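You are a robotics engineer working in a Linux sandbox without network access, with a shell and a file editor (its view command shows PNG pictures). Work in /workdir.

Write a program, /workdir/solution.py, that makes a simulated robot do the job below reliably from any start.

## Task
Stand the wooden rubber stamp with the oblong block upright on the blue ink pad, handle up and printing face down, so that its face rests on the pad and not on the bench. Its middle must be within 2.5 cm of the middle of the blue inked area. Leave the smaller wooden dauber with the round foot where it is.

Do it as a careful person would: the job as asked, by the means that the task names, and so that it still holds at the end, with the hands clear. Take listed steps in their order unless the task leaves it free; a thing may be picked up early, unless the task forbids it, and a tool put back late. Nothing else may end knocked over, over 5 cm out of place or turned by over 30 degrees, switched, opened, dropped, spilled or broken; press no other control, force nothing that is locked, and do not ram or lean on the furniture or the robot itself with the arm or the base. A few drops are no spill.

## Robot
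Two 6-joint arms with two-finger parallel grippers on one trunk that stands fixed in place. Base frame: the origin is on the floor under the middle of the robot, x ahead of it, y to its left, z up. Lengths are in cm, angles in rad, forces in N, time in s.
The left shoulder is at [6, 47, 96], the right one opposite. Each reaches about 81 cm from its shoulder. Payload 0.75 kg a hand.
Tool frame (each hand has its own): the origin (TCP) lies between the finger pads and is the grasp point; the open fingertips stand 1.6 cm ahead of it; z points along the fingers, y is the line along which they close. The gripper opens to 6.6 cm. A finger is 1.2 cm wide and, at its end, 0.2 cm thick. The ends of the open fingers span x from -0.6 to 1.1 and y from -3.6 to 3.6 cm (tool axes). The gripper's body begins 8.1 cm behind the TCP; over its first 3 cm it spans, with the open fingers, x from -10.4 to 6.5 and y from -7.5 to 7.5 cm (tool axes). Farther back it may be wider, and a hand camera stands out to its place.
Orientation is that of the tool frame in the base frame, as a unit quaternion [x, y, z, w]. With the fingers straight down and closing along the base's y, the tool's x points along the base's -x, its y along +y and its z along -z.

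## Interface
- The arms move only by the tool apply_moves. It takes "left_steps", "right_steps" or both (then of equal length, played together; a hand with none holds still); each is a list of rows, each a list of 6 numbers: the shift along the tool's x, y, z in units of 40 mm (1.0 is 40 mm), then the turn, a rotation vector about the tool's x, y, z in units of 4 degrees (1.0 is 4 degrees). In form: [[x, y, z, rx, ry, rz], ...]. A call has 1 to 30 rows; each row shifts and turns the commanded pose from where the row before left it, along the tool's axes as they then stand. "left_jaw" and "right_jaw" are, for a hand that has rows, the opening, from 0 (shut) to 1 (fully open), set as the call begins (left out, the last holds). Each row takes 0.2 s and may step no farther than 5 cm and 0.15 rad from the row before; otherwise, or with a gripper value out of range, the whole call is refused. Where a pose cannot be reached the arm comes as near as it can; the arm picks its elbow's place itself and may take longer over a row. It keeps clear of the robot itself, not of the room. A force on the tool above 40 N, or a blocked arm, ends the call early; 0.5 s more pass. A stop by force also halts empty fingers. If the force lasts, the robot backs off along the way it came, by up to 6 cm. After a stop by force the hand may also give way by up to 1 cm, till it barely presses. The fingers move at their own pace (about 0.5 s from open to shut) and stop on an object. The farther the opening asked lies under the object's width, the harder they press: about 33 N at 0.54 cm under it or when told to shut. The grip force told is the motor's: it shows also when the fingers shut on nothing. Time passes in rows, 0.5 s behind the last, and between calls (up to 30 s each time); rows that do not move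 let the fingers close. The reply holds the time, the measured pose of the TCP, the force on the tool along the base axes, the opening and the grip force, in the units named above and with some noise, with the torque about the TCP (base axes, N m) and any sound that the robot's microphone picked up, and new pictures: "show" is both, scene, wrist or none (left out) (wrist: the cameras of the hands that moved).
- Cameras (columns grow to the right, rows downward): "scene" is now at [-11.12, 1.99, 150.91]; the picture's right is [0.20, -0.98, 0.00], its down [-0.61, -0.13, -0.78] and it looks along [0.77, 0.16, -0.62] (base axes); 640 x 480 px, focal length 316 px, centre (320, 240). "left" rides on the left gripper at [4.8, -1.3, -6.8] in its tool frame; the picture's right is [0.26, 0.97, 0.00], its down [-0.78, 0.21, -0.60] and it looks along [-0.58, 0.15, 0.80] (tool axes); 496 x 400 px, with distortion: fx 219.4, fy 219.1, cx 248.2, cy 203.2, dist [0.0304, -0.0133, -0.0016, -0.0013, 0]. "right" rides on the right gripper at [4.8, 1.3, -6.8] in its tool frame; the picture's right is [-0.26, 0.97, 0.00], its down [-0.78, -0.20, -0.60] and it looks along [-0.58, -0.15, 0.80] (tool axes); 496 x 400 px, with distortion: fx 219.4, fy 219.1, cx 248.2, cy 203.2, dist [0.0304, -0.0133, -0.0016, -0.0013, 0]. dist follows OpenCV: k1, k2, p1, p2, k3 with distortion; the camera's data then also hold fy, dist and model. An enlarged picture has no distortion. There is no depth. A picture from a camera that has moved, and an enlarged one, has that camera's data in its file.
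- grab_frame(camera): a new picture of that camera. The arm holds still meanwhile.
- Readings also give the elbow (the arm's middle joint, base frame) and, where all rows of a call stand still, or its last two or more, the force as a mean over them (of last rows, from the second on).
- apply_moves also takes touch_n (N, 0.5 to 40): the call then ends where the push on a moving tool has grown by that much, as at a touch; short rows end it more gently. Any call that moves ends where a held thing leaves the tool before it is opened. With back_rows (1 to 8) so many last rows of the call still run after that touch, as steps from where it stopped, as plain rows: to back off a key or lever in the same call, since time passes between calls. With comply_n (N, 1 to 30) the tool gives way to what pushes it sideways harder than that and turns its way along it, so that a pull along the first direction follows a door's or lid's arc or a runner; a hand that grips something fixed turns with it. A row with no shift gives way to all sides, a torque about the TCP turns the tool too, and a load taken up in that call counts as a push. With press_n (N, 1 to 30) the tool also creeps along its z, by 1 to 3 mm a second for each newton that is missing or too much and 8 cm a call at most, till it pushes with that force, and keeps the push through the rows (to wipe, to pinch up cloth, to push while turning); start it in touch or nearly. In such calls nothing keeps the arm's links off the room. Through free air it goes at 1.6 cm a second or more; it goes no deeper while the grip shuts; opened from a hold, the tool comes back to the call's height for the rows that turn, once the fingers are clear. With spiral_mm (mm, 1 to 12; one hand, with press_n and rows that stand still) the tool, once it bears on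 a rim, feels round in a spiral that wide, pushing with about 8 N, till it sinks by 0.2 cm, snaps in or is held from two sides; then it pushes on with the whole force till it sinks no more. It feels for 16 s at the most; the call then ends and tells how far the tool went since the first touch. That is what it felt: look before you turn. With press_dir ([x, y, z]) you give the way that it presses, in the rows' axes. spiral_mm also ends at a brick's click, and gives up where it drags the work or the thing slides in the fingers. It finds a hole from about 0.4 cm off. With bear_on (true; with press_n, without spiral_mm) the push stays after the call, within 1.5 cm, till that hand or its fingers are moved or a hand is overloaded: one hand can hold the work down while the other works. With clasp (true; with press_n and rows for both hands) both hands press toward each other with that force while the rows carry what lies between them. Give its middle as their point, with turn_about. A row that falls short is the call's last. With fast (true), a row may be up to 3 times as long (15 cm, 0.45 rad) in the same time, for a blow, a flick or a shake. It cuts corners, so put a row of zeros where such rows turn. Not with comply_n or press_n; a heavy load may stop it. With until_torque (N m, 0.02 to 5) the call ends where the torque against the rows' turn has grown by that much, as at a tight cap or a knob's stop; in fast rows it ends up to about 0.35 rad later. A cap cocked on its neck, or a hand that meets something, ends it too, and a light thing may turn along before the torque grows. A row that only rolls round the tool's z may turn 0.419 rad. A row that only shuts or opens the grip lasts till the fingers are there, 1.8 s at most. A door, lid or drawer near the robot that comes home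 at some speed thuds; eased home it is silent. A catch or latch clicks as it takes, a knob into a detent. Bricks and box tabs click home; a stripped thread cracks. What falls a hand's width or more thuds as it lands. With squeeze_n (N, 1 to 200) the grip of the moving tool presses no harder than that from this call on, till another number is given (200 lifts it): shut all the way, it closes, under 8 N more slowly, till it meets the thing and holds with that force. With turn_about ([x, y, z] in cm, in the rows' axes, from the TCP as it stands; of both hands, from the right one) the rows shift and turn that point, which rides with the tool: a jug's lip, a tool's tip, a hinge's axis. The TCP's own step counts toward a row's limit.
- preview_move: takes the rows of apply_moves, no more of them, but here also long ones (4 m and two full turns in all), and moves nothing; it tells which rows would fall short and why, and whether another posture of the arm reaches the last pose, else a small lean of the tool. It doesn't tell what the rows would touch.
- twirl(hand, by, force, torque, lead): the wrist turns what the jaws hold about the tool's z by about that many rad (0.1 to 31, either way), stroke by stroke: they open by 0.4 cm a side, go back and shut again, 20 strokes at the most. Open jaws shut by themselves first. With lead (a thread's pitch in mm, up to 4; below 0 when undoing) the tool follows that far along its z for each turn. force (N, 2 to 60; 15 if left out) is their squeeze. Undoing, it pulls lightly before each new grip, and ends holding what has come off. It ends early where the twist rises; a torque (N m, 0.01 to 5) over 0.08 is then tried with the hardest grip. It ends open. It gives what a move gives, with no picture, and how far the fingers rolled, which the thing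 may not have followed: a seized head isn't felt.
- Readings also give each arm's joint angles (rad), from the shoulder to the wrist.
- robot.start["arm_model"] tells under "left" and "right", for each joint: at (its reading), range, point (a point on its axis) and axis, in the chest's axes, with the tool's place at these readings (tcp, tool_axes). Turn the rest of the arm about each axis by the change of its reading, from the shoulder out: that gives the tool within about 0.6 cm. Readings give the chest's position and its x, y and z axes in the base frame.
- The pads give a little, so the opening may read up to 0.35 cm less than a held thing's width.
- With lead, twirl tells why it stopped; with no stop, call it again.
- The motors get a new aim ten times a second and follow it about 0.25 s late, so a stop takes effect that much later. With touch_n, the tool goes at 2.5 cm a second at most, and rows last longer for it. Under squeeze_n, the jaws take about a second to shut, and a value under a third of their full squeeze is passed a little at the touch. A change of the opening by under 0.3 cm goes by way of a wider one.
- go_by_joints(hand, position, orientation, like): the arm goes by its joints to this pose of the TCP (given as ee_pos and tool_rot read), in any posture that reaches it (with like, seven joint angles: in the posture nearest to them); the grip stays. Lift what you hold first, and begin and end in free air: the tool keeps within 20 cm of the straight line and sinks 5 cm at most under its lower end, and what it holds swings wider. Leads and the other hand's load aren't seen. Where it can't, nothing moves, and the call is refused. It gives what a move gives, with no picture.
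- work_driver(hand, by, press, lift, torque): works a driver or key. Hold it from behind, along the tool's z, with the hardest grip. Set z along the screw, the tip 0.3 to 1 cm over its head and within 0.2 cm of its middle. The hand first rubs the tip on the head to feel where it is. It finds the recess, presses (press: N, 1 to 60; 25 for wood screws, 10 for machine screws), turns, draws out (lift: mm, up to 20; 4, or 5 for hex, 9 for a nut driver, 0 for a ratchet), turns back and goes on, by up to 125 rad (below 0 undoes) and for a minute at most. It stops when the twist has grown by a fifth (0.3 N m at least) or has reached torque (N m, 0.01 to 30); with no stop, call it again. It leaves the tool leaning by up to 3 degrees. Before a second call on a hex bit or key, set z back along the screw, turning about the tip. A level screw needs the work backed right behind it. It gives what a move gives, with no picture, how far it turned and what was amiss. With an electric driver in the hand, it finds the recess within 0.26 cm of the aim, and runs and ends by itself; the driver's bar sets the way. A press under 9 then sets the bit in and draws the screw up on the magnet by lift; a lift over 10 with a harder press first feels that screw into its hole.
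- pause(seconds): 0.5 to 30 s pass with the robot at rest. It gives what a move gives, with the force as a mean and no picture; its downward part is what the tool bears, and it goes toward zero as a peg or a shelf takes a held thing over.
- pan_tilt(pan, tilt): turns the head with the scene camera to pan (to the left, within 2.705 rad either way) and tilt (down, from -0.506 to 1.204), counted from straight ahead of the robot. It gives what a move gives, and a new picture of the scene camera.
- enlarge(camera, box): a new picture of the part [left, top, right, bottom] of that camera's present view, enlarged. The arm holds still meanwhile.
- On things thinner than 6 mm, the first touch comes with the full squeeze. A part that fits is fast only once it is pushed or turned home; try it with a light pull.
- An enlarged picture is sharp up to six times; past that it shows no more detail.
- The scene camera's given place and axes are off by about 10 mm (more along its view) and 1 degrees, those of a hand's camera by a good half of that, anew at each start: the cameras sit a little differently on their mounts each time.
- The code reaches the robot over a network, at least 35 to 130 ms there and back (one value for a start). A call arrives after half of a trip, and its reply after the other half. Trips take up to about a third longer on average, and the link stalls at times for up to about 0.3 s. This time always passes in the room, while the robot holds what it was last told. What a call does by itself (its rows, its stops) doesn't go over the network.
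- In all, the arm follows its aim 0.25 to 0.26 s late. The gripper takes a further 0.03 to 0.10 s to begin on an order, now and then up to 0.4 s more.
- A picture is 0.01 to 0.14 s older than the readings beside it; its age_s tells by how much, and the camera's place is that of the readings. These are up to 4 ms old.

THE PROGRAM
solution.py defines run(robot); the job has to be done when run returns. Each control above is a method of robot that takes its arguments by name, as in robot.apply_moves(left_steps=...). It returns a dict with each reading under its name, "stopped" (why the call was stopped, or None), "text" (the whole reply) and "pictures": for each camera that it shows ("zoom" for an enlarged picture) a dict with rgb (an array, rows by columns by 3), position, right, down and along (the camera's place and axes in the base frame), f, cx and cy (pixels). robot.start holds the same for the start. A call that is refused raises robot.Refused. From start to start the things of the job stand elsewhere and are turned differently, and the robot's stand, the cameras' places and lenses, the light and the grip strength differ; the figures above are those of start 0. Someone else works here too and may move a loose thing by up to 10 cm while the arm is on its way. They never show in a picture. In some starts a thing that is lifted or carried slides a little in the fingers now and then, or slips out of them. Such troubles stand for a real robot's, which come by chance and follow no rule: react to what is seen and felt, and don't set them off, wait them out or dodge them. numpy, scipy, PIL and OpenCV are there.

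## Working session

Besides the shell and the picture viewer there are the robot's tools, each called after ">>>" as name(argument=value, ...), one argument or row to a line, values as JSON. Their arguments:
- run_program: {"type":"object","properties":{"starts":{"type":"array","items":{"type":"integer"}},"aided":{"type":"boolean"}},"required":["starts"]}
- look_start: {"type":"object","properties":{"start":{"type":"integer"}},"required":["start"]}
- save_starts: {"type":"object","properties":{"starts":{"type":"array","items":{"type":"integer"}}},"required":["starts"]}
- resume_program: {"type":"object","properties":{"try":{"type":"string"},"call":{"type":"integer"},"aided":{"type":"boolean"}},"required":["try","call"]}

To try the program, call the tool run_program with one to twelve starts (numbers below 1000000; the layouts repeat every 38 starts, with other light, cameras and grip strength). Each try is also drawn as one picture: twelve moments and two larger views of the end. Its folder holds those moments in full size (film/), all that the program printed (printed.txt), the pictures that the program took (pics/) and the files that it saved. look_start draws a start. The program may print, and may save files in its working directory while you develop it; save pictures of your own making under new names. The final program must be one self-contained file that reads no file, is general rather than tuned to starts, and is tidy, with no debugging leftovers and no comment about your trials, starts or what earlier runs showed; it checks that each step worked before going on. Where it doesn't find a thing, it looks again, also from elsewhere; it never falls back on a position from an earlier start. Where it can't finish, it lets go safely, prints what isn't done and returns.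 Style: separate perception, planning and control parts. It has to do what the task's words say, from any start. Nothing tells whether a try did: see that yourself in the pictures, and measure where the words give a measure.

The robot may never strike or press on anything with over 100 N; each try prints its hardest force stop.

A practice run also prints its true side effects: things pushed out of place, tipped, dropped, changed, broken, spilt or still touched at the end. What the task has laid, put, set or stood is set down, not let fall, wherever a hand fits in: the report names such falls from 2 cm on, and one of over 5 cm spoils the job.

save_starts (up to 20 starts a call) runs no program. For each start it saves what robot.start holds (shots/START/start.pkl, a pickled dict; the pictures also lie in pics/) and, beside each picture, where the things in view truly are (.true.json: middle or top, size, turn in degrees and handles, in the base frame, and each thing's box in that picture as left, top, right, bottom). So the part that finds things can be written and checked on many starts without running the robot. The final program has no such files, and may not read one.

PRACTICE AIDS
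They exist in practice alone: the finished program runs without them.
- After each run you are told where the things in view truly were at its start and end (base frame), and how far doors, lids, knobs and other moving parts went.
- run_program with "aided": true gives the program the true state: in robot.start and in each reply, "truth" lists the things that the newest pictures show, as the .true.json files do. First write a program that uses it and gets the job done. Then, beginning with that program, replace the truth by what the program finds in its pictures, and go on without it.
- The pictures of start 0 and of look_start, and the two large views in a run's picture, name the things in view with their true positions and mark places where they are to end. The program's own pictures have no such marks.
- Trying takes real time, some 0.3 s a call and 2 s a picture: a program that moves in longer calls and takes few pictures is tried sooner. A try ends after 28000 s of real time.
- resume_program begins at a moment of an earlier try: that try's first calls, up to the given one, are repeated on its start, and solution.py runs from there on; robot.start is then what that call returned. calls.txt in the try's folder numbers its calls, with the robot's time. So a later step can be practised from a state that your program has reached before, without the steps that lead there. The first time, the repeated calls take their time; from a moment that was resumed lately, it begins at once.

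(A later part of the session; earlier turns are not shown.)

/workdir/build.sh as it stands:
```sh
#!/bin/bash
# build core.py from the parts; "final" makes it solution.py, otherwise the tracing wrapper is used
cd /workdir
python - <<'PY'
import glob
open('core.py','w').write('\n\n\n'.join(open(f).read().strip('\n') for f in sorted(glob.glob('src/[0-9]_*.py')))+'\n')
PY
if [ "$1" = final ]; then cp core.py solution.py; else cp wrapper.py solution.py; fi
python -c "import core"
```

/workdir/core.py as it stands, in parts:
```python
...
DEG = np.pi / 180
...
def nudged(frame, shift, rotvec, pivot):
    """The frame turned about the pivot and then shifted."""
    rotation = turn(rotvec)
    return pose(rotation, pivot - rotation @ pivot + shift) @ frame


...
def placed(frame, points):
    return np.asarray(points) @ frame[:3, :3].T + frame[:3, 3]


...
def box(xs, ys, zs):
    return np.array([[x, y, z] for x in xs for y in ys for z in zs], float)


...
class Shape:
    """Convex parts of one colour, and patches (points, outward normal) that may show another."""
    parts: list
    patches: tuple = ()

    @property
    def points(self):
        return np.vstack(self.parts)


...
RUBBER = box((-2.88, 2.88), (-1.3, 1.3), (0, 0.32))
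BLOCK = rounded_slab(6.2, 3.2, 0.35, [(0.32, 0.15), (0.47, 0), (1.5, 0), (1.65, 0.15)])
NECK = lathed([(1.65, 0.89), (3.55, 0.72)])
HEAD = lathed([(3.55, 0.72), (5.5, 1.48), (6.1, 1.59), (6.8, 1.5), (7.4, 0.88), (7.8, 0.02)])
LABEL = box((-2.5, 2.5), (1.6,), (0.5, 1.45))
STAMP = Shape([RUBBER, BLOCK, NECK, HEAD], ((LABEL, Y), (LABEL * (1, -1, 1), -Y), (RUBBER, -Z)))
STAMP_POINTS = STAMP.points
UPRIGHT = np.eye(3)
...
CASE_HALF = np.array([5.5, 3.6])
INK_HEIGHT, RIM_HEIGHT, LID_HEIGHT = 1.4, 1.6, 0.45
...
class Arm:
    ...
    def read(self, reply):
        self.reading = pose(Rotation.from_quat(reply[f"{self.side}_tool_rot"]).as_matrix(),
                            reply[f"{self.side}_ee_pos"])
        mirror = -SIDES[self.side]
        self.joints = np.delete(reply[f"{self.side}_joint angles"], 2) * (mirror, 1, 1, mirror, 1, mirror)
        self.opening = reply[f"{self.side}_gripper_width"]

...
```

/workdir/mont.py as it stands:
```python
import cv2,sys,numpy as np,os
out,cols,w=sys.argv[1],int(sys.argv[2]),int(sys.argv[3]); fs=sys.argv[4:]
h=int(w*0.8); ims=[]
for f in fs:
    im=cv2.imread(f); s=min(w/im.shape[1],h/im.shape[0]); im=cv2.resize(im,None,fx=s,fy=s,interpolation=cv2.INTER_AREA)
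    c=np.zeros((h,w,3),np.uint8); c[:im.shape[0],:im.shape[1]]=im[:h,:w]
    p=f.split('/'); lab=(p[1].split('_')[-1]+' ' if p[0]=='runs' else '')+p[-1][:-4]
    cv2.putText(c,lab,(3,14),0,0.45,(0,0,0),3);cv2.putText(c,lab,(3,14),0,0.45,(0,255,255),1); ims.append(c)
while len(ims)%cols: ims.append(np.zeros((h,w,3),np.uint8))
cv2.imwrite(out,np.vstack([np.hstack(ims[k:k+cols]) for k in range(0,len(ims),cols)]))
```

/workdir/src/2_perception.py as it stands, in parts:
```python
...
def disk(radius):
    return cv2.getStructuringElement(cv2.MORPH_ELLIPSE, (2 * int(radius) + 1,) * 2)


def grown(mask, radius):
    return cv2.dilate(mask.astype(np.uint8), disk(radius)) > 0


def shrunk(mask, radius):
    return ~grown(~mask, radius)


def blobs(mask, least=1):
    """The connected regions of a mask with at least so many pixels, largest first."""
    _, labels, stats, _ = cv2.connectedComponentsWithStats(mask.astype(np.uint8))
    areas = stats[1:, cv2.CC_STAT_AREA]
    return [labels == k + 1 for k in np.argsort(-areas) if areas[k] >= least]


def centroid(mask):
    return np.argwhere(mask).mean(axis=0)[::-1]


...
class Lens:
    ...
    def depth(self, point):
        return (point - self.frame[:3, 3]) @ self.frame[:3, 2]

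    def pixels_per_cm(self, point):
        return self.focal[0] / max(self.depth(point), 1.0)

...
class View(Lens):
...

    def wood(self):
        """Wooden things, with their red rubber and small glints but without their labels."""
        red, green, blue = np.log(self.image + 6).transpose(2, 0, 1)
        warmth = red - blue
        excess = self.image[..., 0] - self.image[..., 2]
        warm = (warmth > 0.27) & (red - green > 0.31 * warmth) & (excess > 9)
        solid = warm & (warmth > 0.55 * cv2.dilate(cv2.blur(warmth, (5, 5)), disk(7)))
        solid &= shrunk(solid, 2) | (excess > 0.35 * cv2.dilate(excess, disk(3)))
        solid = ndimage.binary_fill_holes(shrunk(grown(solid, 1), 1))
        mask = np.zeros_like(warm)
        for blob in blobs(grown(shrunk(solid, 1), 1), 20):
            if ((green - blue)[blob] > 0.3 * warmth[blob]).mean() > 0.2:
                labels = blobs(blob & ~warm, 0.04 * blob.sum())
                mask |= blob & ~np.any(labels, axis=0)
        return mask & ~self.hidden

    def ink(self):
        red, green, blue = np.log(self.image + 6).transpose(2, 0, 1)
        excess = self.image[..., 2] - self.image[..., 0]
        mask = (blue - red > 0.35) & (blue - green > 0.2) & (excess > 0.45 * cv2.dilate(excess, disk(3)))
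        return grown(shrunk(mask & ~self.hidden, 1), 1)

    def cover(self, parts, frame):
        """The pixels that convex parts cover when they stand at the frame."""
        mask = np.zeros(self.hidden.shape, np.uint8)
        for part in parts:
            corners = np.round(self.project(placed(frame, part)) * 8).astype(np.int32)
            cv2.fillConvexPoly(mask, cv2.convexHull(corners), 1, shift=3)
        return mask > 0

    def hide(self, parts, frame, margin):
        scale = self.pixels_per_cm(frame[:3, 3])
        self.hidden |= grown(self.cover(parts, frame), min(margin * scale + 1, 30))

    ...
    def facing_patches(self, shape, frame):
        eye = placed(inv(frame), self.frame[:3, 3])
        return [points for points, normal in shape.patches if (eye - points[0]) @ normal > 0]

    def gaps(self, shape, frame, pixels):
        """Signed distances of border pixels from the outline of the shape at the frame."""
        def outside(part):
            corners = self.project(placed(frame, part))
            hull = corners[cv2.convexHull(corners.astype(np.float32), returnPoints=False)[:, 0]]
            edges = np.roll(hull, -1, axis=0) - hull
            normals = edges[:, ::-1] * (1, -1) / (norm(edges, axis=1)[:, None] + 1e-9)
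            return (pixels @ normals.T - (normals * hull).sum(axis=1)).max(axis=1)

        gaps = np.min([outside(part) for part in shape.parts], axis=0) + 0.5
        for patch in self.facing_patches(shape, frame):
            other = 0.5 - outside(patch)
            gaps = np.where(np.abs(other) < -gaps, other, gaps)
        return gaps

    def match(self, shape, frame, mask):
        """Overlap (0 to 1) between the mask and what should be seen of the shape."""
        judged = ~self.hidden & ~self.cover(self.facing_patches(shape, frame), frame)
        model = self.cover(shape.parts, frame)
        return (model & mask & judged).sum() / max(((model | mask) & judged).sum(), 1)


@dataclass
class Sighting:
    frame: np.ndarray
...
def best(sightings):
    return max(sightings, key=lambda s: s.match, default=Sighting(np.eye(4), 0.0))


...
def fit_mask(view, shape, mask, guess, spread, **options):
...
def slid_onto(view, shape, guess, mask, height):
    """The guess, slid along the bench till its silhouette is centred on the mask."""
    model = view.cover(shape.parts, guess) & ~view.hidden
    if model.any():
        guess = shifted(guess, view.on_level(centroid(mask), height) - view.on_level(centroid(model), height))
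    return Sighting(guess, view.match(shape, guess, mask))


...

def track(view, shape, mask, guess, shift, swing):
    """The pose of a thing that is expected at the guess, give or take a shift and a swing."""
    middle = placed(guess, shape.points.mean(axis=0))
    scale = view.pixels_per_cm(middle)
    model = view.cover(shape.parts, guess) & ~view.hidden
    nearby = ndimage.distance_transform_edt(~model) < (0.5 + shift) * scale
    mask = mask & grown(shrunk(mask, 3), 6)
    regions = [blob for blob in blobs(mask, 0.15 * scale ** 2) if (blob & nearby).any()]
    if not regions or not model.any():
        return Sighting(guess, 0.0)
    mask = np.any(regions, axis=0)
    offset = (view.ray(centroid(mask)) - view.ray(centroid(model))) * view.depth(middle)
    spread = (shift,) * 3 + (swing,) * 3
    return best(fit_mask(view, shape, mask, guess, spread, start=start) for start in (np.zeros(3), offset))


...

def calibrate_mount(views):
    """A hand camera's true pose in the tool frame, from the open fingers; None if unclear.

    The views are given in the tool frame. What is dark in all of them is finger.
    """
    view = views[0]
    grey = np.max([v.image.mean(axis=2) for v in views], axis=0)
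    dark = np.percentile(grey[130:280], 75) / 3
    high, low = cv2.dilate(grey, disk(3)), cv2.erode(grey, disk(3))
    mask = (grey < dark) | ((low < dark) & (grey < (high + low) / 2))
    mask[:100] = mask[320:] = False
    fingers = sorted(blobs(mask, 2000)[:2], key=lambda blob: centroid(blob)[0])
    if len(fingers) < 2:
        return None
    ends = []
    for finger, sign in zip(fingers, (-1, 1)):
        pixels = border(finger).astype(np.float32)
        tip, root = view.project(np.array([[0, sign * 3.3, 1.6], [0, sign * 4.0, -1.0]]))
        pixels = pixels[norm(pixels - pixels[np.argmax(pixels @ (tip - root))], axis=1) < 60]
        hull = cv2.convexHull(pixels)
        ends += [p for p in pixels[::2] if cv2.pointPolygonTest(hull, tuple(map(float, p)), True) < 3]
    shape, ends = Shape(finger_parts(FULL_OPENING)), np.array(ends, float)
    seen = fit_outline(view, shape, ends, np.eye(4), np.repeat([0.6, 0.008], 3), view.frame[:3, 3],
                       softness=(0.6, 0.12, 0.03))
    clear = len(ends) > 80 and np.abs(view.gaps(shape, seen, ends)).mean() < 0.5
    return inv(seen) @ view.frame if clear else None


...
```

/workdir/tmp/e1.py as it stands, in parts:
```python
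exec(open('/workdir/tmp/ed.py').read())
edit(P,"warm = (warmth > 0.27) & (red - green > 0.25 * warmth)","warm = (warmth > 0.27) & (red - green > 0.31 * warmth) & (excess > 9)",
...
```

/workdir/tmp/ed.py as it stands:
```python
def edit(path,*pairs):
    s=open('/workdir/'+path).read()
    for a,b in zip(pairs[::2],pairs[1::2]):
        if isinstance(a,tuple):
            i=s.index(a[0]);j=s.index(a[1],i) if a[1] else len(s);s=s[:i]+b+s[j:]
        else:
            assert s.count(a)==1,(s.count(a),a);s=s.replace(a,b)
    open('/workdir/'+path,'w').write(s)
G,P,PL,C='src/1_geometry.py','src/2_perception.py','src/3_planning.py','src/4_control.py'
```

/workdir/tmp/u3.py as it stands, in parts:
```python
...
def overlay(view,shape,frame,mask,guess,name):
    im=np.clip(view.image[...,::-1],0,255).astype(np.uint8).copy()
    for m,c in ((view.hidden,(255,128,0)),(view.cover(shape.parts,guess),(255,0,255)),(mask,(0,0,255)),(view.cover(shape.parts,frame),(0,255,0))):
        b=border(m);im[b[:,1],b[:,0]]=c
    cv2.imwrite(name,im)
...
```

```bash
cd /workdir && grep -n -B14 -A6 "held#211" runs/009_start13/trace.txt | cut -c1-190; grep -n -B16 -A4 "held#95" runs/009_start16/trace.txt | cut -c1-400
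```

```text
383-      TRUE stamp [64.5, -60.2, 86.6] 16.0 89 84.9
384-      #206 t356.7 r rows6 p[63.64, -59.04, 87.74] F[23  0 -5] w2.78/32 
385-      TRUE stamp [64.9, -60.2, 88.6] 16.0 90 86.9
386-        err [-0.16 -0.03 -1.4 ] dq [-2 23  4  0 -7  2] way [0 0 1 0 0 1] lag [  1  49 -15  22   4 -15]
387-  -- carry
388-    held#207 match 0.992 pinch [ 0.05 -0.07  0.22] twist [2.86 0.64 3.05]
389-    placement PAD cost 0.0 [59.56 -2.84 92.68] az20 dip45 roll174; stamp now mid [ 66.35 -61.76  88.58] yaw 11 tilt 89 roll 2
390-      #208 t363.6 r rows30 p[68.68, -30.2, 95.84] F[-24 -10  -3] w2.89/32 
391-      TRUE stamp [70.2, -30.7, 94.7] 114.0 48 89.5
392-      #209 t370.2 r rows30 p[60.17, -2.71, 95.76] F[-18 -18  -2] w2.89/31 
393-      TRUE stamp [62.2, -0.8, 94.9] -84.0 56 90.4
394-      #210 t371.1 r rows1 p[60.17, -2.69, 95.78] F[-17 -17  -1] w2.89/32 
395-      TRUE stamp [62.2, -0.7, 94.9] -84.0 56 90.4
396-        err [-0.09 -0.18 -0.33] dq [ 1  2  0 -7 12  1] way [1 1 0 1 0 0] lag [ -5   5 -13  13  16 -10]
397:    held#211 match 0.973 pinch [ 0.41 -0.1   0.37] twist [-12.75  51.84  30.07]
398-    track#211 pad match 0.997 at [-8.08 -2.05  6.92] jump [0.85 0.22 1.18] twist [-0.47 -0.01  0.38]
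399-    slack [-0.89  0.68 -1.31] [ 5.51 -0.37 -2.88]
400-PRINT Starting over: no place is within reach with this hold.
401-  -- break_off
402-      #212 t373.9 r rows4 p[60.21, -2.68, 97.12] F[ 2  1 -8] w2.89/32 
403-      TRUE stamp [62.2, -0.7, 96.3] -83.0 57 91.8
159-        err [0.08 0.04 0.06] dq [ 0  1  1  4 -5  0] way [0 1 0 1 1 1] lag [-1 -7  7  3  3 -3]
160-    track#90 stamp match 0.954 at [0.74 0.05 2.39] jump [-0.03  0.02  0.  ] twist [-0.14  0.33  0.12]
161-    slack [-1.18  1.21 -1.3 ] [3.75 1.63 0.33]
162-      #91 t142.2 r rows4 p[58.67, -11.75, 87.65] F[-17 -10   2] w5.18/0 
163-        err [ 0.17 -0.12  0.07] dq [ -3   2  -7   1   3 -10] way [1 1 0 1 0 0] lag [-3 -6  1  4 14 -4]
164-    track#92 stamp match 0.948 at [0.2  0.21 0.87] jump [-0.05  0.    0.01] twist [ 1.07  0.35 -0.54]
165-    slack [-1.15  1.26 -1.29] [3.75 1.63 0.33]
166-  -- take
167-      #93 t144.0 r rows4 p[58.75, -11.62, 87.67] F[-8 -5  2] w3.14/30 
168-      TRUE stamp [58.1, -13.3, 86.8] -5.0 85 84.9
169-      TRUE pad [52.1, -4.0, 86.4] -129.0
170-      #94 t145.8 r rows6 p[59.17, -11.31, 91.13] F[ 2  1 -8] w0.00/23 
171-      TRUE stamp [58.4, -12.7, 86.8] -7.0 85 84.9
172-      TRUE pad [52.1, -3.8, 86.4] -127.0
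173-        err [ 0.1   0.08 -0.09] dq [ 1  4 -5 -3 -3  7] way [1 0 0 1 0 0] lag [-2 43 -4  1 11  3]
174-  -- carry
175:    held#95 match 0.849 pinch [2.13 0.35 3.95] twist [ 25.62 -20.89  -8.88]
176-PRINT Starting over: the stamp slipped out of the fingers.
177-  -- break_off
178-  -- let_go
179-      #96 t149.3 r rows4 p[59.21, -11.32, 91.35] F[ 7  3 -7] w5.22/0 
```

```bash
cd /workdir && cat > tmp/e2.py <<'E'
exec(open('/workdir/tmp/ed.py').read())
edit(P,("def track(view","def calibrate_mount"),'''def hide_pad(view, pad, stamp):
    """Hide those pieces of the pad's case that stand between the camera and the stamp."""
    eye = view.frame[:3, 3]
    rays = placed(stamp, STAMP_POINTS) - eye
    piece = box(*np.outer(CASE_HALF / (8, 5), (-1, 1)), (-INK_HEIGHT, 0.2))
    pieces = []
    for middle in box(np.linspace(-7, 7, 8) / 8, np.linspace(-4, 4, 5) / 5, (0,)) * (*CASE_HALF, 0):
        ray = placed(pad, middle) - eye
        in_line = rays[np.argmax(rays @ ray / norm(rays, axis=1))]
        if 1.5 < view.depth(eye + ray) and norm(ray) < norm(in_line):
            pieces.append(piece + middle)
    view.hide(pieces, pad, 0)


def track(view, shape, mask, guess, shift, swing, **options):
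    """The pose of a thing that is expected at the guess, give or take a shift and a swing."""
    middle = placed(guess, shape.points.mean(axis=0))
    scale = view.pixels_per_cm(middle)
    model = view.cover(shape.parts, guess) & view.judged(shape, guess)
    nearby = ndimage.distance_transform_edt(~model) < (0.5 + shift) * scale
    stout = grown(shrunk(mask | view.hidden, 3) & mask, 6)
    regions = [blob for blob in blobs(mask & stout, 0.1 * scale ** 2) if (blob & nearby).any()]
    if not regions or not model.any():
        return Sighting(guess, 0.0)
    mask = np.any(regions, axis=0)
    offset = (view.ray(centroid(mask)) - view.ray(centroid(model))) * view.depth(middle)
    spread = (shift,) * 3 + (swing,) * 3
    return best(fit_mask(view, shape, mask, guess, spread, start=start, **options) for start in (0 * offset, offset))


def track_held(view, held, pinch):
    """The stamp's pose in the tool frame; it may have slid, or swung about the pinched point.

    The round knob can hide nearly all of the block, so a turn is believed only if it fits clearly better.
    """
    mask, pivot = view.wood(), placed(held, pinch)
    seen = Sighting(held, 0.0)
    for swing, angles in ((0.004, (0,)), (0.15, (0,)), (0.25, (-75, -50, -25, 25, 50, 75))):
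        if seen.match < (0.97 if len(angles) == 1 else 0.9):
            other = best(track(view, STAMP, mask, nudged(held, 0, Y * angle * DEG, pivot), 0.7, swing, pivot=pivot)
                         for angle in angles)
            seen = other if other.match > seen.match + 0.015 else seen
    return seen


''',
('    def match(self','        model = self.cover(shape.parts, frame)'),'''    def judged(self, shape, frame):
        """The pixels whose colour tells whether the shape is there."""
        return ~self.hidden & ~self.cover(self.facing_patches(shape, frame), frame)

    def match(self, shape, frame, mask):
        """Overlap (0 to 1) between the mask and what should be seen of the shape."""
        judged = self.judged(shape, frame)
''')
E
python tmp/e2.py && ./build.sh && python tmp/u3.py
```

```text
0.45 tmp/ov/16_34s.jpg 1.0 [-0.09 -0.18  0.18] [-1.12 -3.31  0.53]
0.59 tmp/ov/13_128s.jpg 3.2 [-1.74 -0.18 -3.26] [  4.94 -16.14  -0.42]
0.65 tmp/ov/3_55s.jpg 3.2 [-0.45 -0.58 -2.96] [ 0.67  4.22 -3.46]
0.66 tmp/ov/13_101s.jpg 3.2 [-2.12 -0.03 -2.74] [ 0.01 -9.25  5.23]
0.73 tmp/ov/13_113s.jpg 1.0 [ 0.31  0.15 -0.6 ] [ 0.55 -6.79  4.7 ]
0.76 tmp/ov/13_67s.jpg 1.0 [ 0.3   0.14 -0.59] [-0.32 -7.45  4.74]
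0.78 tmp/ov/13_104s.jpg 3.2 [ 1.93 -0.86  0.58] [ 2.1  -1.1  -2.85]
0.80 tmp/ov/13_26s.jpg 1.0 [-0.11 -0.02  0.07] [-2.24 -3.78 -0.66]
0.81 tmp/ov/16_24s.jpg 1.0 [-0.15 -0.51 -0.84] [6.57 1.81 1.  ]
0.88 tmp/ov/16_70s.jpg 1.0 [-1.04 -0.47 -1.37] [-1.82  3.73  2.12]
0.92 tmp/ov/7_31h.jpg 0 [-0.09  0.21  0.59] [ 4.64 34.34 -3.17]
0.93 tmp/ov/27_27h.jpg 0 [-0.57  0.16  0.56] [-5.59  2.01 -8.81]
0.93 tmp/ov/16_95h.jpg 0 [2.03 0.37 2.93] [0.49 3.55 3.82]
0.94 tmp/ov/13_184s.jpg 1.0 [-4.83 -0.27  4.69] [0.7  3.05 1.43]
0.96 tmp/ov/14_39h.jpg 0 [-0.2   0.19  0.05] [-7.64  2.84 -4.73]
0.97 tmp/ov/13_211h.jpg 0 [ 0.36 -0.03  0.15] [-12.75  51.81  30.08]
0.98 tmp/ov/7_71h.jpg 0 [-0.16 -0.09 -0.16] [ 5.4  31.2   1.74]
292 17 [0.86 0.92 0.94] time 0.1137441778047945
```

View /workdir/tmp/a.png

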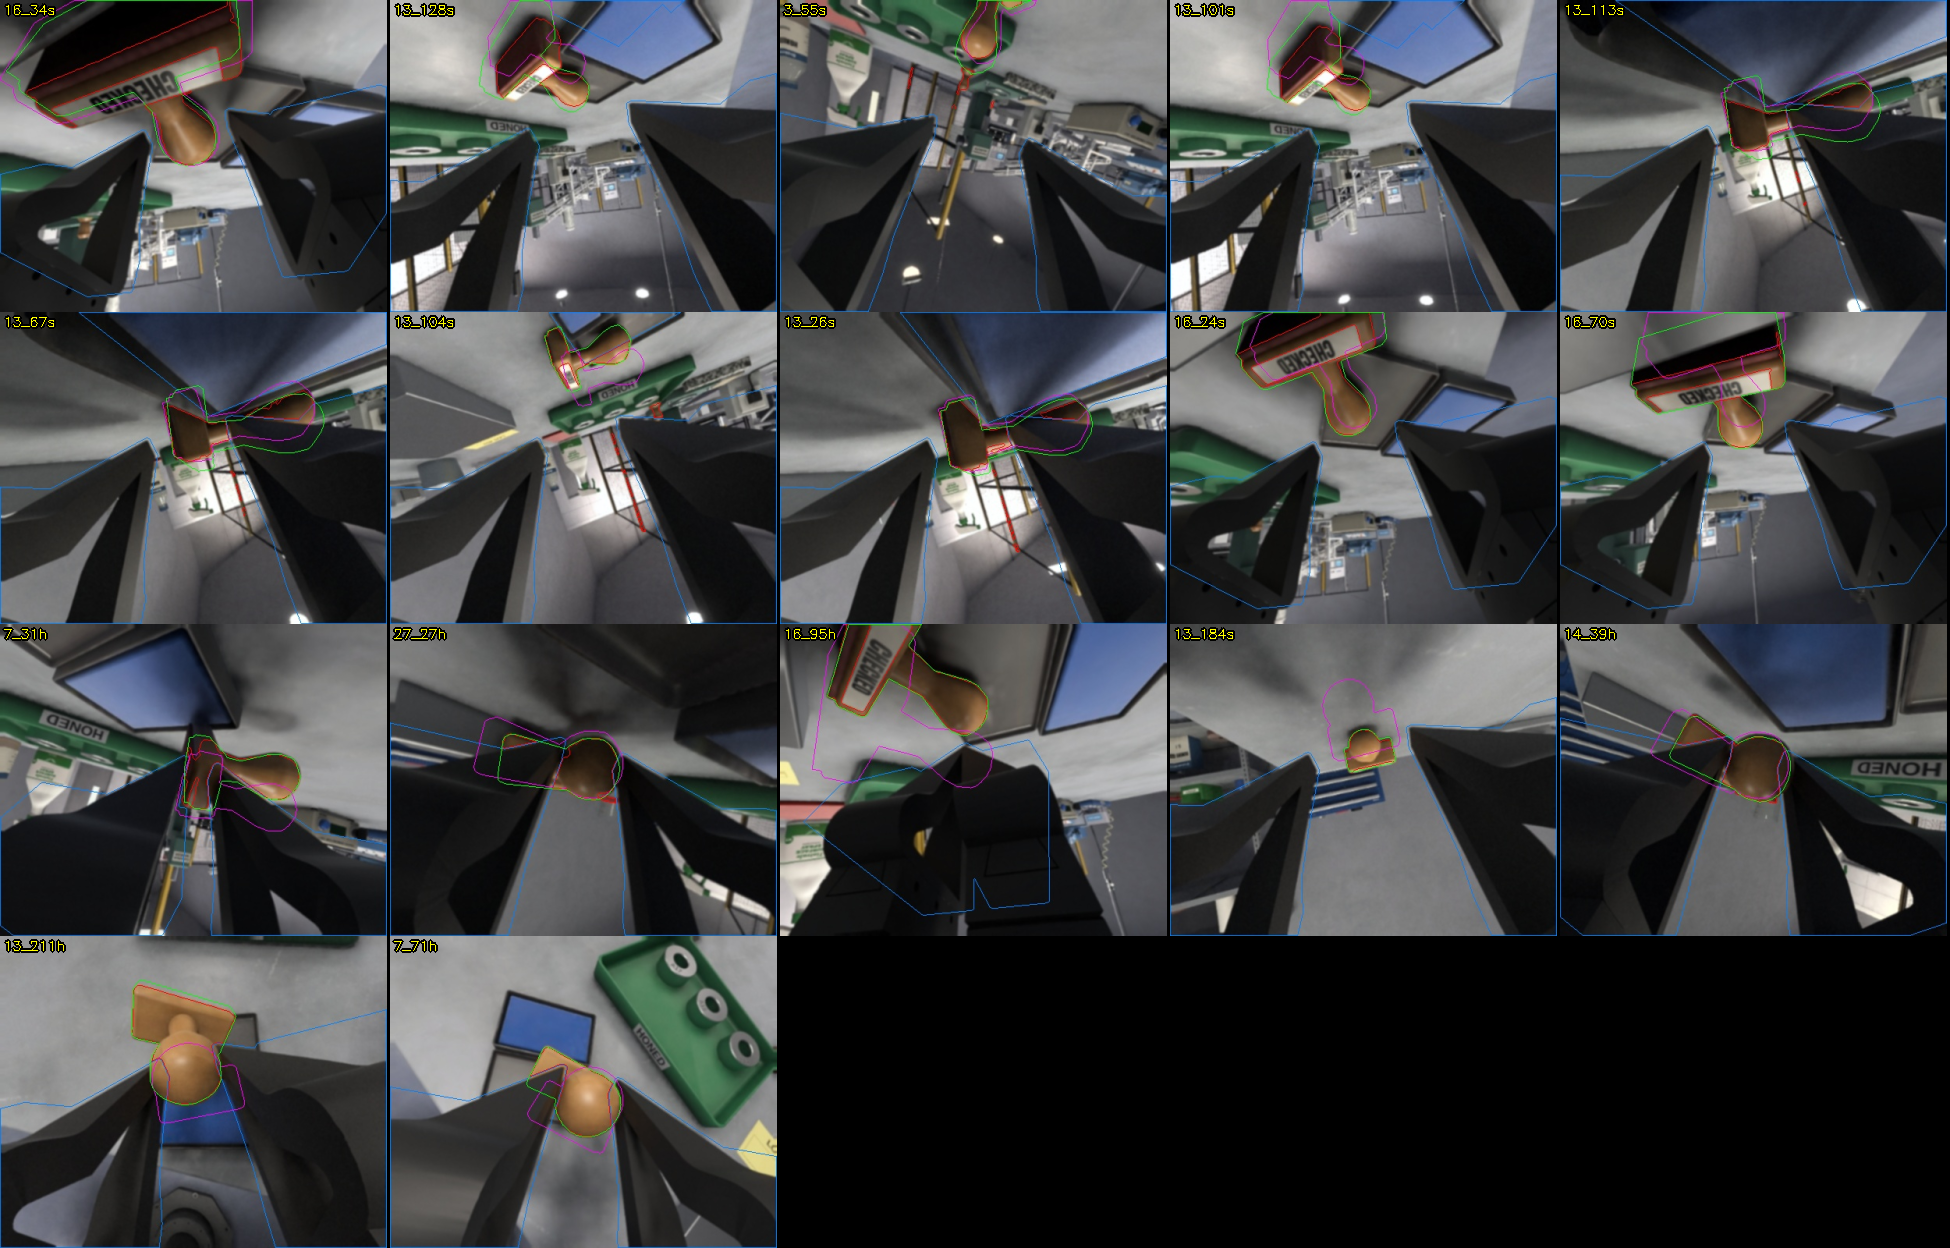

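```bash
cd /workdir && cat > tmp/e3.py <<'E'
exec(open('/workdir/tmp/ed.py').read())
edit(P,("def hide_pad(","def track(view"),"",
('    def wood(self)','    def ink(self)'),'''    def wood(self):
        """Bare wood, with its glints filled in."""
        red, green, blue = np.log(self.image + 6).transpose(2, 0, 1)
        warmth = red - blue
        excess = self.image[..., 0] - self.image[..., 2]
        mask = (warmth > 0.27) & (excess > 6) & (red - green > 0.31 * warmth) & (red - green < 0.7 * warmth)
        mask &= warmth > 0.55 * cv2.dilate(cv2.blur(warmth, (5, 5)), disk(7))
        mask &= shrunk(mask, 2) | (excess > 0.35 * cv2.dilate(excess, disk(3)))
        mask = shrunk(grown(mask, 1), 1)
        for hole in blobs(ndimage.binary_fill_holes(mask) & ~mask):
            mask |= hole & (np.percentile(warmth[hole], 30) > 0.25)
        return grown(shrunk(mask, 1), 1) & ~self.hidden

''',
('''        gaps = np.min([outside(part)''','''@dataclass
class Sighting'''),'''        holes = [-outside(patch) for patch in self.facing_patches(shape, frame)]
        return np.max([np.min([outside(part) for part in shape.parts], axis=0), *holes], axis=0) + 0.5

    def silhouette(self, shape, frame):
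        """The pixels that should show the shape's colour."""
        return self.cover(shape.parts, frame) & ~self.cover(self.facing_patches(shape, frame), frame) & ~self.hidden

    def match(self, shape, frame, mask):
        """Overlap (0 to 1) between the mask and what should be seen of the shape."""
        model = self.silhouette(shape, frame)
        return (model & mask).sum() / max((model | mask).sum(), 1)


''',
"(eye - points[0]) @ normal > 0]","((eye - points) @ normal).max() > 0]",
"    model = view.cover(shape.parts, guess) & view.judged(shape, guess)\n","    model = view.silhouette(shape, guess)\n",
"    model = view.cover(shape.parts, guess) & ~view.hidden\n","    model = view.silhouette(shape, guess)\n")
edit(G,"STAMP = Shape([RUBBER, BLOCK, NECK, HEAD],","STAMP = Shape([BLOCK, NECK, HEAD],",
"STAMP_POINTS = STAMP.points","STAMP_POINTS = np.vstack([RUBBER, STAMP.points])",
"that may show another","of another")
E
python tmp/e3.py && ./build.sh && sed -i 's/(view.cover(shape.parts,frame),(0,255,0))/(view.silhouette(shape,frame),(0,255,0))/' tmp/u3.py tracer.py && python tmp/u3.py
```

```text
0.65 tmp/ov/3_55s.jpg 3.2 [-0.46 -0.58 -3.  ] [ 0.73  4.26 -3.48]
0.65 tmp/ov/13_113s.jpg 1.0 [ 0.45  0.1  -0.78] [ 1.13 -8.78  4.5 ]
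0.70 tmp/ov/13_67s.jpg 1.0 [ 0.35  0.07 -0.65] [ 0.46 -7.94  3.7 ]
0.78 tmp/ov/16_21s.jpg 3.2 [-0.5   2.52  1.3 ] [-1.97 -3.47  0.48]
0.79 tmp/ov/13_26s.jpg 1.0 [-0.09 -0.07  0.06] [-3.07 -4.41 -0.65]
0.82 tmp/ov/16_81s.jpg 3.2 [ 1.08  0.11 -1.46] [-1.99  6.03  0.73]
0.85 tmp/ov/7_31h.jpg 0 [ 0.63 -0.1  -0.12] [ 6.34 28.42  0.73]
0.86 tmp/ov/16_70s.jpg 1.0 [-1.05 -0.47 -1.36] [-2.05  3.77  2.28]
0.87 tmp/ov/16_95h.jpg 0 [2.03 0.36 2.91] [0.53 3.76 3.99]
0.94 tmp/ov/13_184s.jpg 1.0 [-4.84 -0.27  4.7 ] [0.71 3.03 1.4 ]
0.95 tmp/ov/27_27h.jpg 0 [-0.57  0.16  0.56] [-5.61  2.02 -8.9 ]
0.97 tmp/ov/14_39h.jpg 0 [-0.21  0.19  0.06] [-7.65  2.83 -4.62]
0.97 tmp/ov/13_211h.jpg 0 [ 0.36 -0.03  0.15] [-12.75  51.81  30.08]
0.98 tmp/ov/7_71h.jpg 0 [-0.16 -0.09 -0.16] [ 5.4  31.2   1.74]
292 14 [0.85 0.9  0.93] time 0.10402753093493151
```

View /workdir/tmp/a.png

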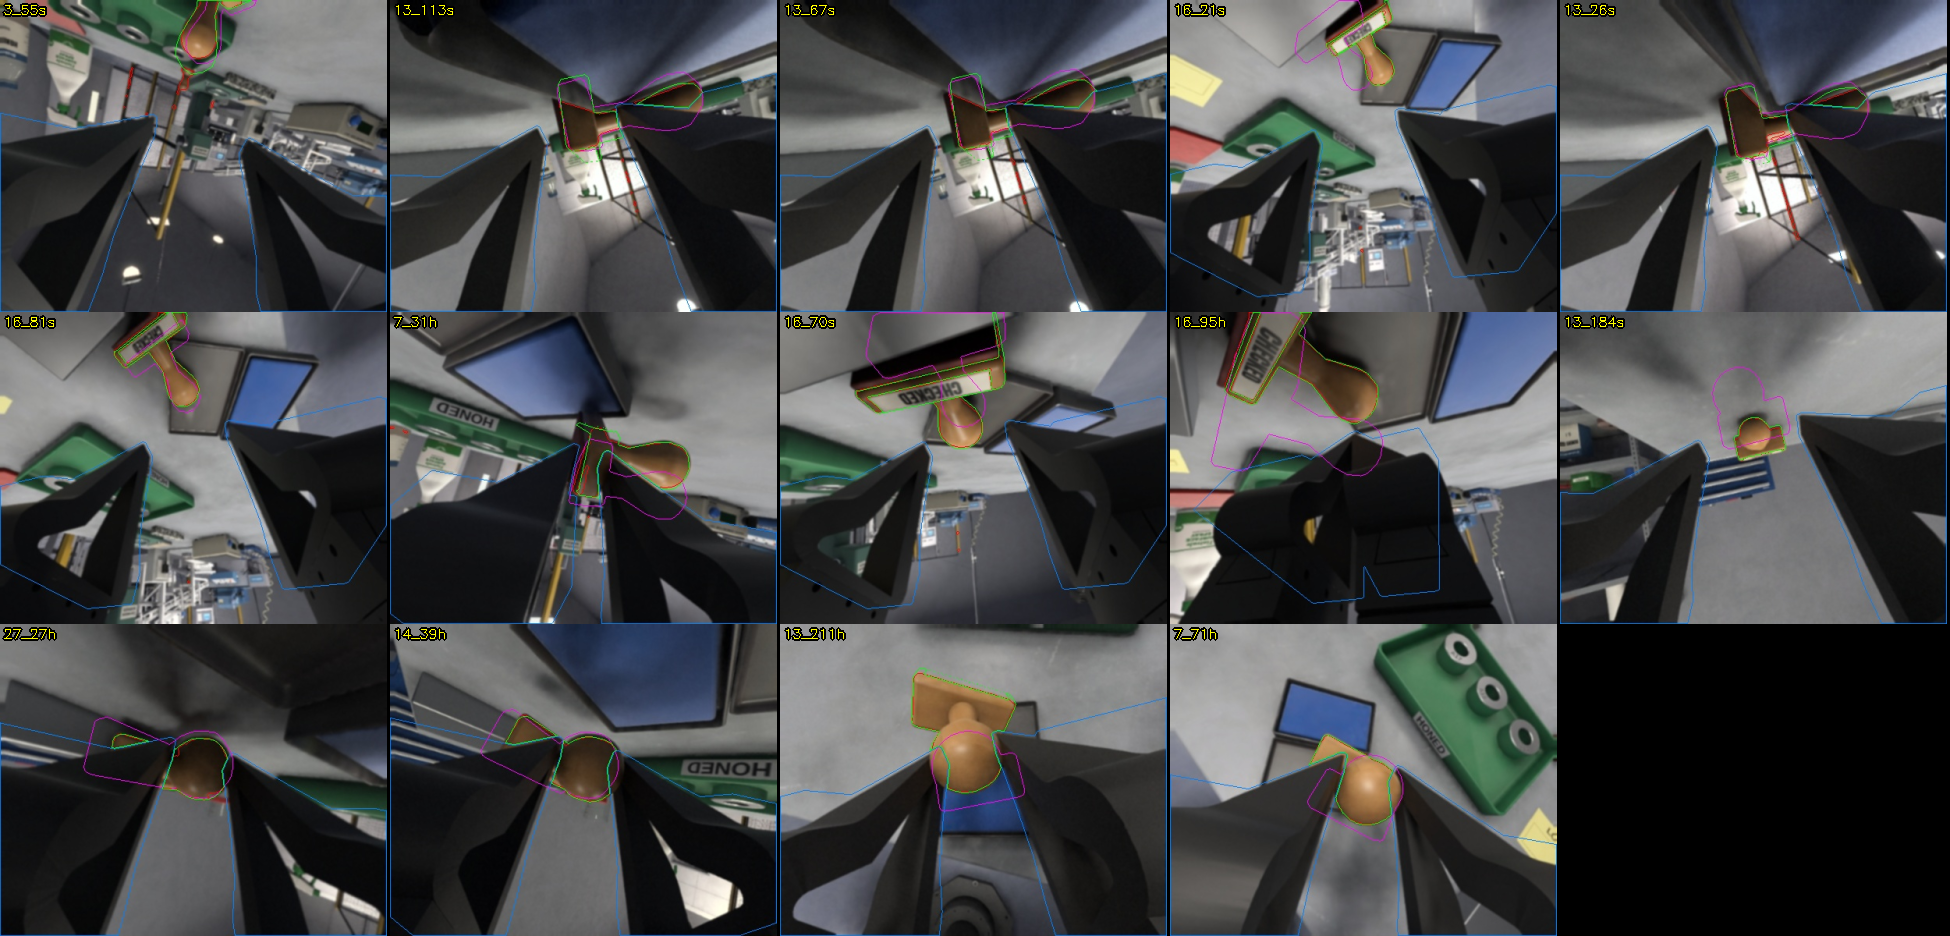

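View /workdir/tmp/a.png

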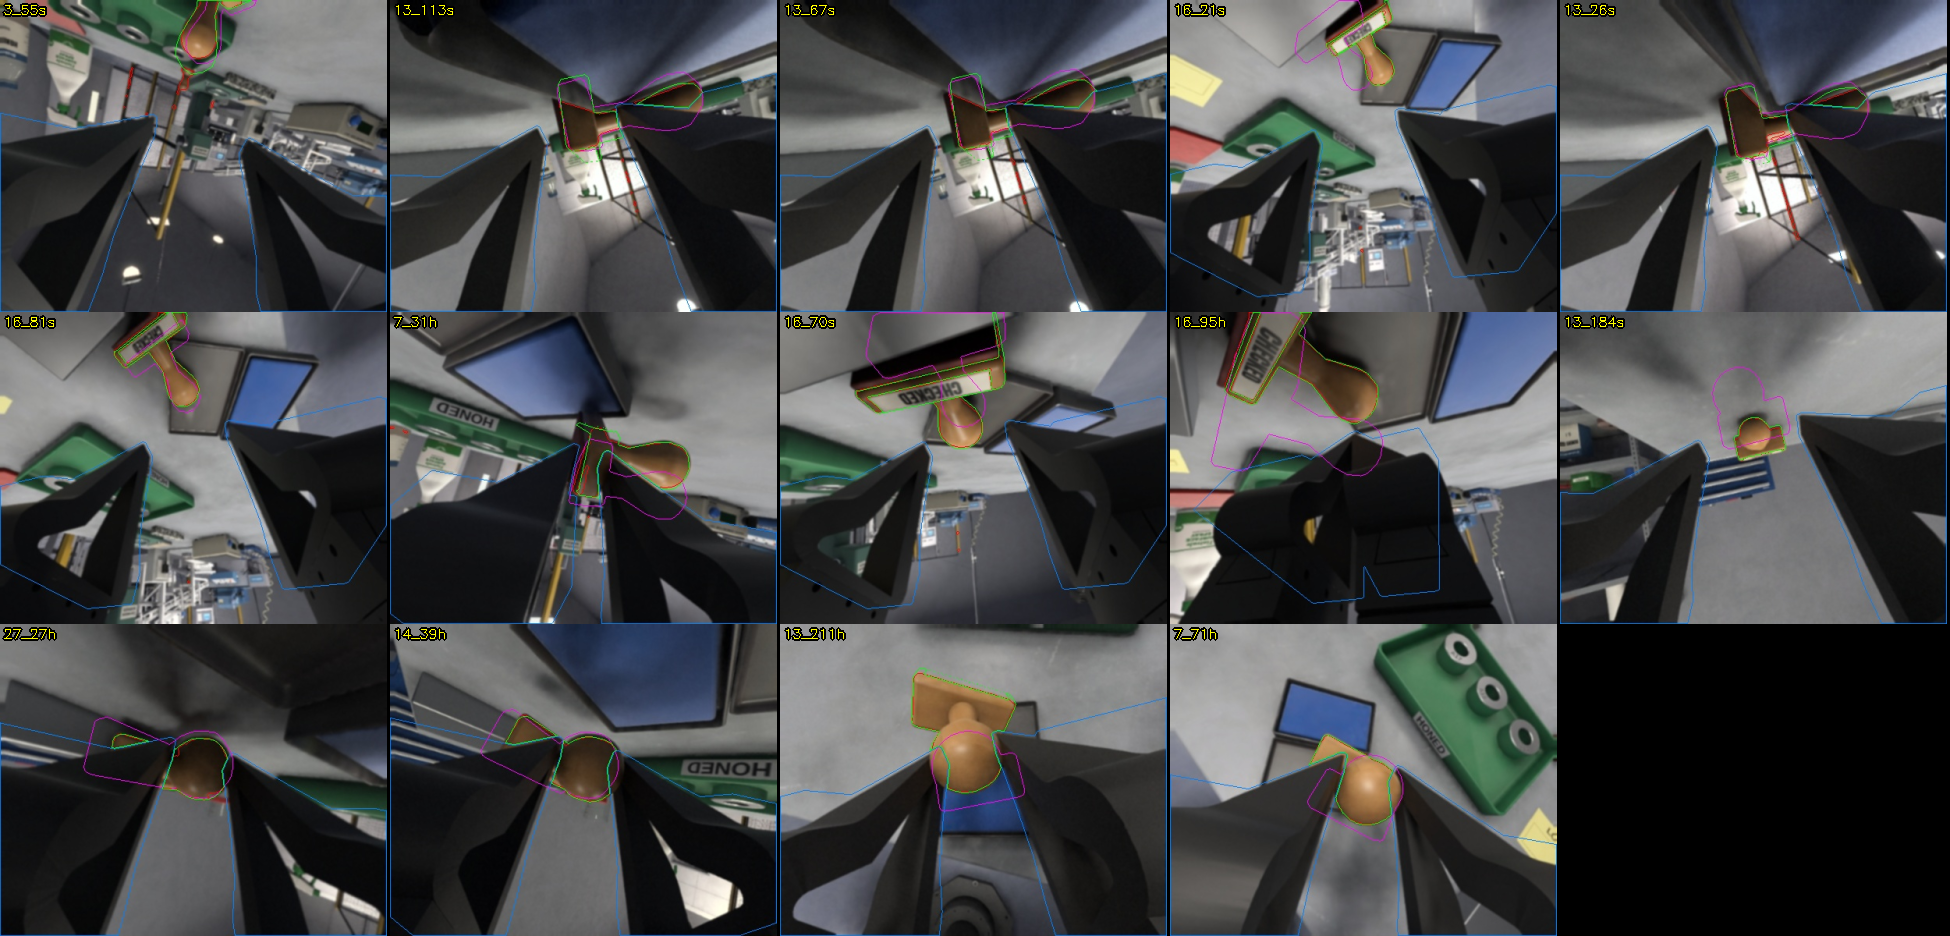

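```bash
cd /workdir && python - <<'E'
import pickle
log=pickle.load(open('runs/009_start0/log.pkl','rb'))
for n,k,r in log:
    if n=='pan_tilt':
        for t in r['truth']:
            if t['name'] in('ink pad','rubber stamp'): print(t)
E
sed -i "s/ts,tp=T\['rubber stamp'\],T\['ink pad'\]/ts,tp=T['rubber stamp'],T['ink pad'];tp=[t for t in r['truth'] if t['name']=='ink pad' and 'top' in t][0]/; s/np.where(b.inland>0,h,128)\])\[::-1,::-1\]/np.where(b.inland>0,h,128)])[::-1,::-1].astype(np.uint8)/" tmp/u5.py; python tmp/u5.py runs/009_*
```

```text
{'name': 'rubber stamp', 'centre': [62.0, 10.8, 86.6], 'size': [6.2, 3.2, 7.8], 'yaw': 0.0, 'tilt': 89, 'foot_top_z': [84.9, 88.2], 'handles': [[62.0, 12.9, 86.6]]}
{'name': 'ink pad', 'top': [56.4, 34.5, 86.4], 'size': [9.6, 5.8], 'yaw': -143.0}
{'name': 'ink pad', 'centre': [58.6, 31.6, 85.8], 'size': [11.0, 14.4, 1.6], 'yaw': -143.0, 'tilt': 0, 'foot_top_z': [85.0, 86.6]}
{'name': 'rubber stamp', 'centre': [56.3, 35.0, 90.3], 'size': [6.2, 3.2, 7.8], 'yaw': -137.0, 'tilt': 0, 'foot_top_z': [86.4, 94.2], 'handles': [[56.3, 35.0, 92.5]]}
{'name': 'ink pad', 'top': [56.4, 34.5, 86.4], 'size': [9.6, 5.8], 'yaw': -143.0}
{'name': 'ink pad', 'centre': [58.6, 31.6, 85.8], 'size': [11.0, 14.4, 1.6], 'yaw': -143.0, 'tilt': 0, 'foot_top_z': [85.0, 86.6]}
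0_57     tilt   0/  0 err [ 1.67  0.92 -1.23] yaw 1 match 0.91 pad 0.97 off 2.12/0.51
1_57     tilt   0/  0 err [ 0.27 -0.08 -0.  ] yaw -0 match 0.91 pad 0.93 off 0.25/0.14
11_92    tilt   0/  0 err [ 0.28 -0.06 -0.02] yaw -0 match 0.94 pad 0.89 off 1.02/0.81
13_321   tilt   0/  0 err [ 0.18  0.02 -0.  ] yaw 3 match 0.86 pad 0.97 off 0.30/0.42
14_62    tilt   0/  0 err [ 0.14  0.08 -0.01] yaw 1 match 0.92 pad 0.93 off 0.54/0.41
16_181   tilt   0/  0 err [0.21 0.02 0.01] yaw -0 match 0.92 pad 0.92 off 0.48/0.58
18_309   tilt   0/  0 err [ 0.91  0.21 -0.54] yaw -0 match 0.91 pad 0.93 off 1.21/1.96
2_59     tilt   0/  0 err [ 0.27  0.1  -0.01] yaw -0 match 0.91 pad 0.91 off 0.86/0.92
27_49    tilt   0/  0 err [ 0.21  0.01 -0.  ] yaw -2 match 0.88 pad 0.89 off 0.29/0.45
3_48     tilt   2/  0 err [ 0.39  0.31 -0.11] yaw 0 match 0.91 pad 0.92 off 1.51/1.24
4_112    tilt   0/  0 err [ 0.94  0.21 -0.48] yaw -1 match 0.92 pad 0.96 off 0.71/0.32
7_89     tilt   0/  0 err [0.36 0.04 0.01] yaw 1 match 0.90 pad 0.89 off 0.64/0.67
0_11     tilt  89/ 90 err [ 0.1  -0.24  0.03] yaw -0 match 0.89 pad 0.98 off 24.61/24.35
1_11     tilt  91/ 94 err [0.04 0.1  0.15] yaw -2 match 0.93 pad 0.97 off 1.25/1.17
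11_11    tilt  89/ 90 err [-0.32 -0.2   0.01] yaw -1 match 0.90 pad 0.98 off 17.82/17.60
11_48    tilt  89/ 90 err [-0.29 -0.2   0.02] yaw -2 match 0.92 pad 0.98 off 15.00/14.77
13_11    tilt  86/ 87 err [ 0.27 -0.    0.11] yaw 0 match 0.91 pad 0.98 off 7.91/7.66
13_175   tilt  89/ 89 err [ 1.54 -1.01  0.02] yaw 0 match 0.95 pad 0.98 off 52.80/51.68
13_189   tilt  89/ 90 err [ 1.71 -1.21  0.04] yaw 0 match 0.95 pad 0.98 off 59.27/57.90
13_225   tilt  79/ 78 err [0.37 0.14 0.32] yaw 1 match 0.92 pad 0.98 off 3.24/2.85
13_284   tilt  89/ 90 err [ 1.42 -0.72  0.04] yaw 1 match 0.84 pad 0.98 off 45.50/44.56
14_11    tilt  81/ 82 err [ 0.07 -0.12  0.07] yaw 2 match 0.90 pad 0.98 off 2.52/2.41
16_15    tilt  85/ 87 err [ 0.14 -0.12  0.12] yaw -1 match 0.91 pad 0.99 off 11.19/11.01
16_100   tilt  85/ 86 err [ 0.16 -0.14  0.09] yaw -1 match 0.91 pad 0.98 off 11.11/10.90
16_137   tilt  89/ 90 err [ 0.02 -0.28  0.02] yaw -1 match 0.88 pad 0.98 off 43.35/43.07
18_11    tilt  89/ 90 err [ 0.5  -0.09  0.03] yaw 0 match 0.90 pad 0.98 off 18.10/17.95
18_263   tilt  89/ 90 err [ 0.36 -0.14  0.04] yaw -0 match 0.90 pad 0.98 off 18.77/18.73
2_11     tilt  94/ 93 err [0.08 0.02 0.12] yaw -1 match 0.89 pad 0.98 off 8.03/8.11
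27_11    tilt  89/ 90 err [-0.08 -0.19  0.02] yaw -0 match 0.90 pad 0.97 off 12.60/12.40
3_11     tilt  89/ 90 err [ 0.35 -0.15  0.07] yaw -1 match 0.92 pad 0.98 off 13.43/13.48
4_11     tilt  89/ 90 err [-0.02 -0.11  0.04] yaw -0 match 0.91 pad 0.98 off 23.20/23.10
4_64     tilt  89/ 90 err [ 0.05 -0.07  0.01] yaw -1 match 0.93 pad 0.98 off 21.12/21.05
7_11     tilt  89/ 90 err [ 0.14 -0.18  0.01] yaw 1 match 0.86 pad 0.98 off 11.08/10.90
7_49     tilt 106/104 err [0.26 0.12 0.05] yaw -2 match 0.87 pad 0.92 off 8.55/8.58
```

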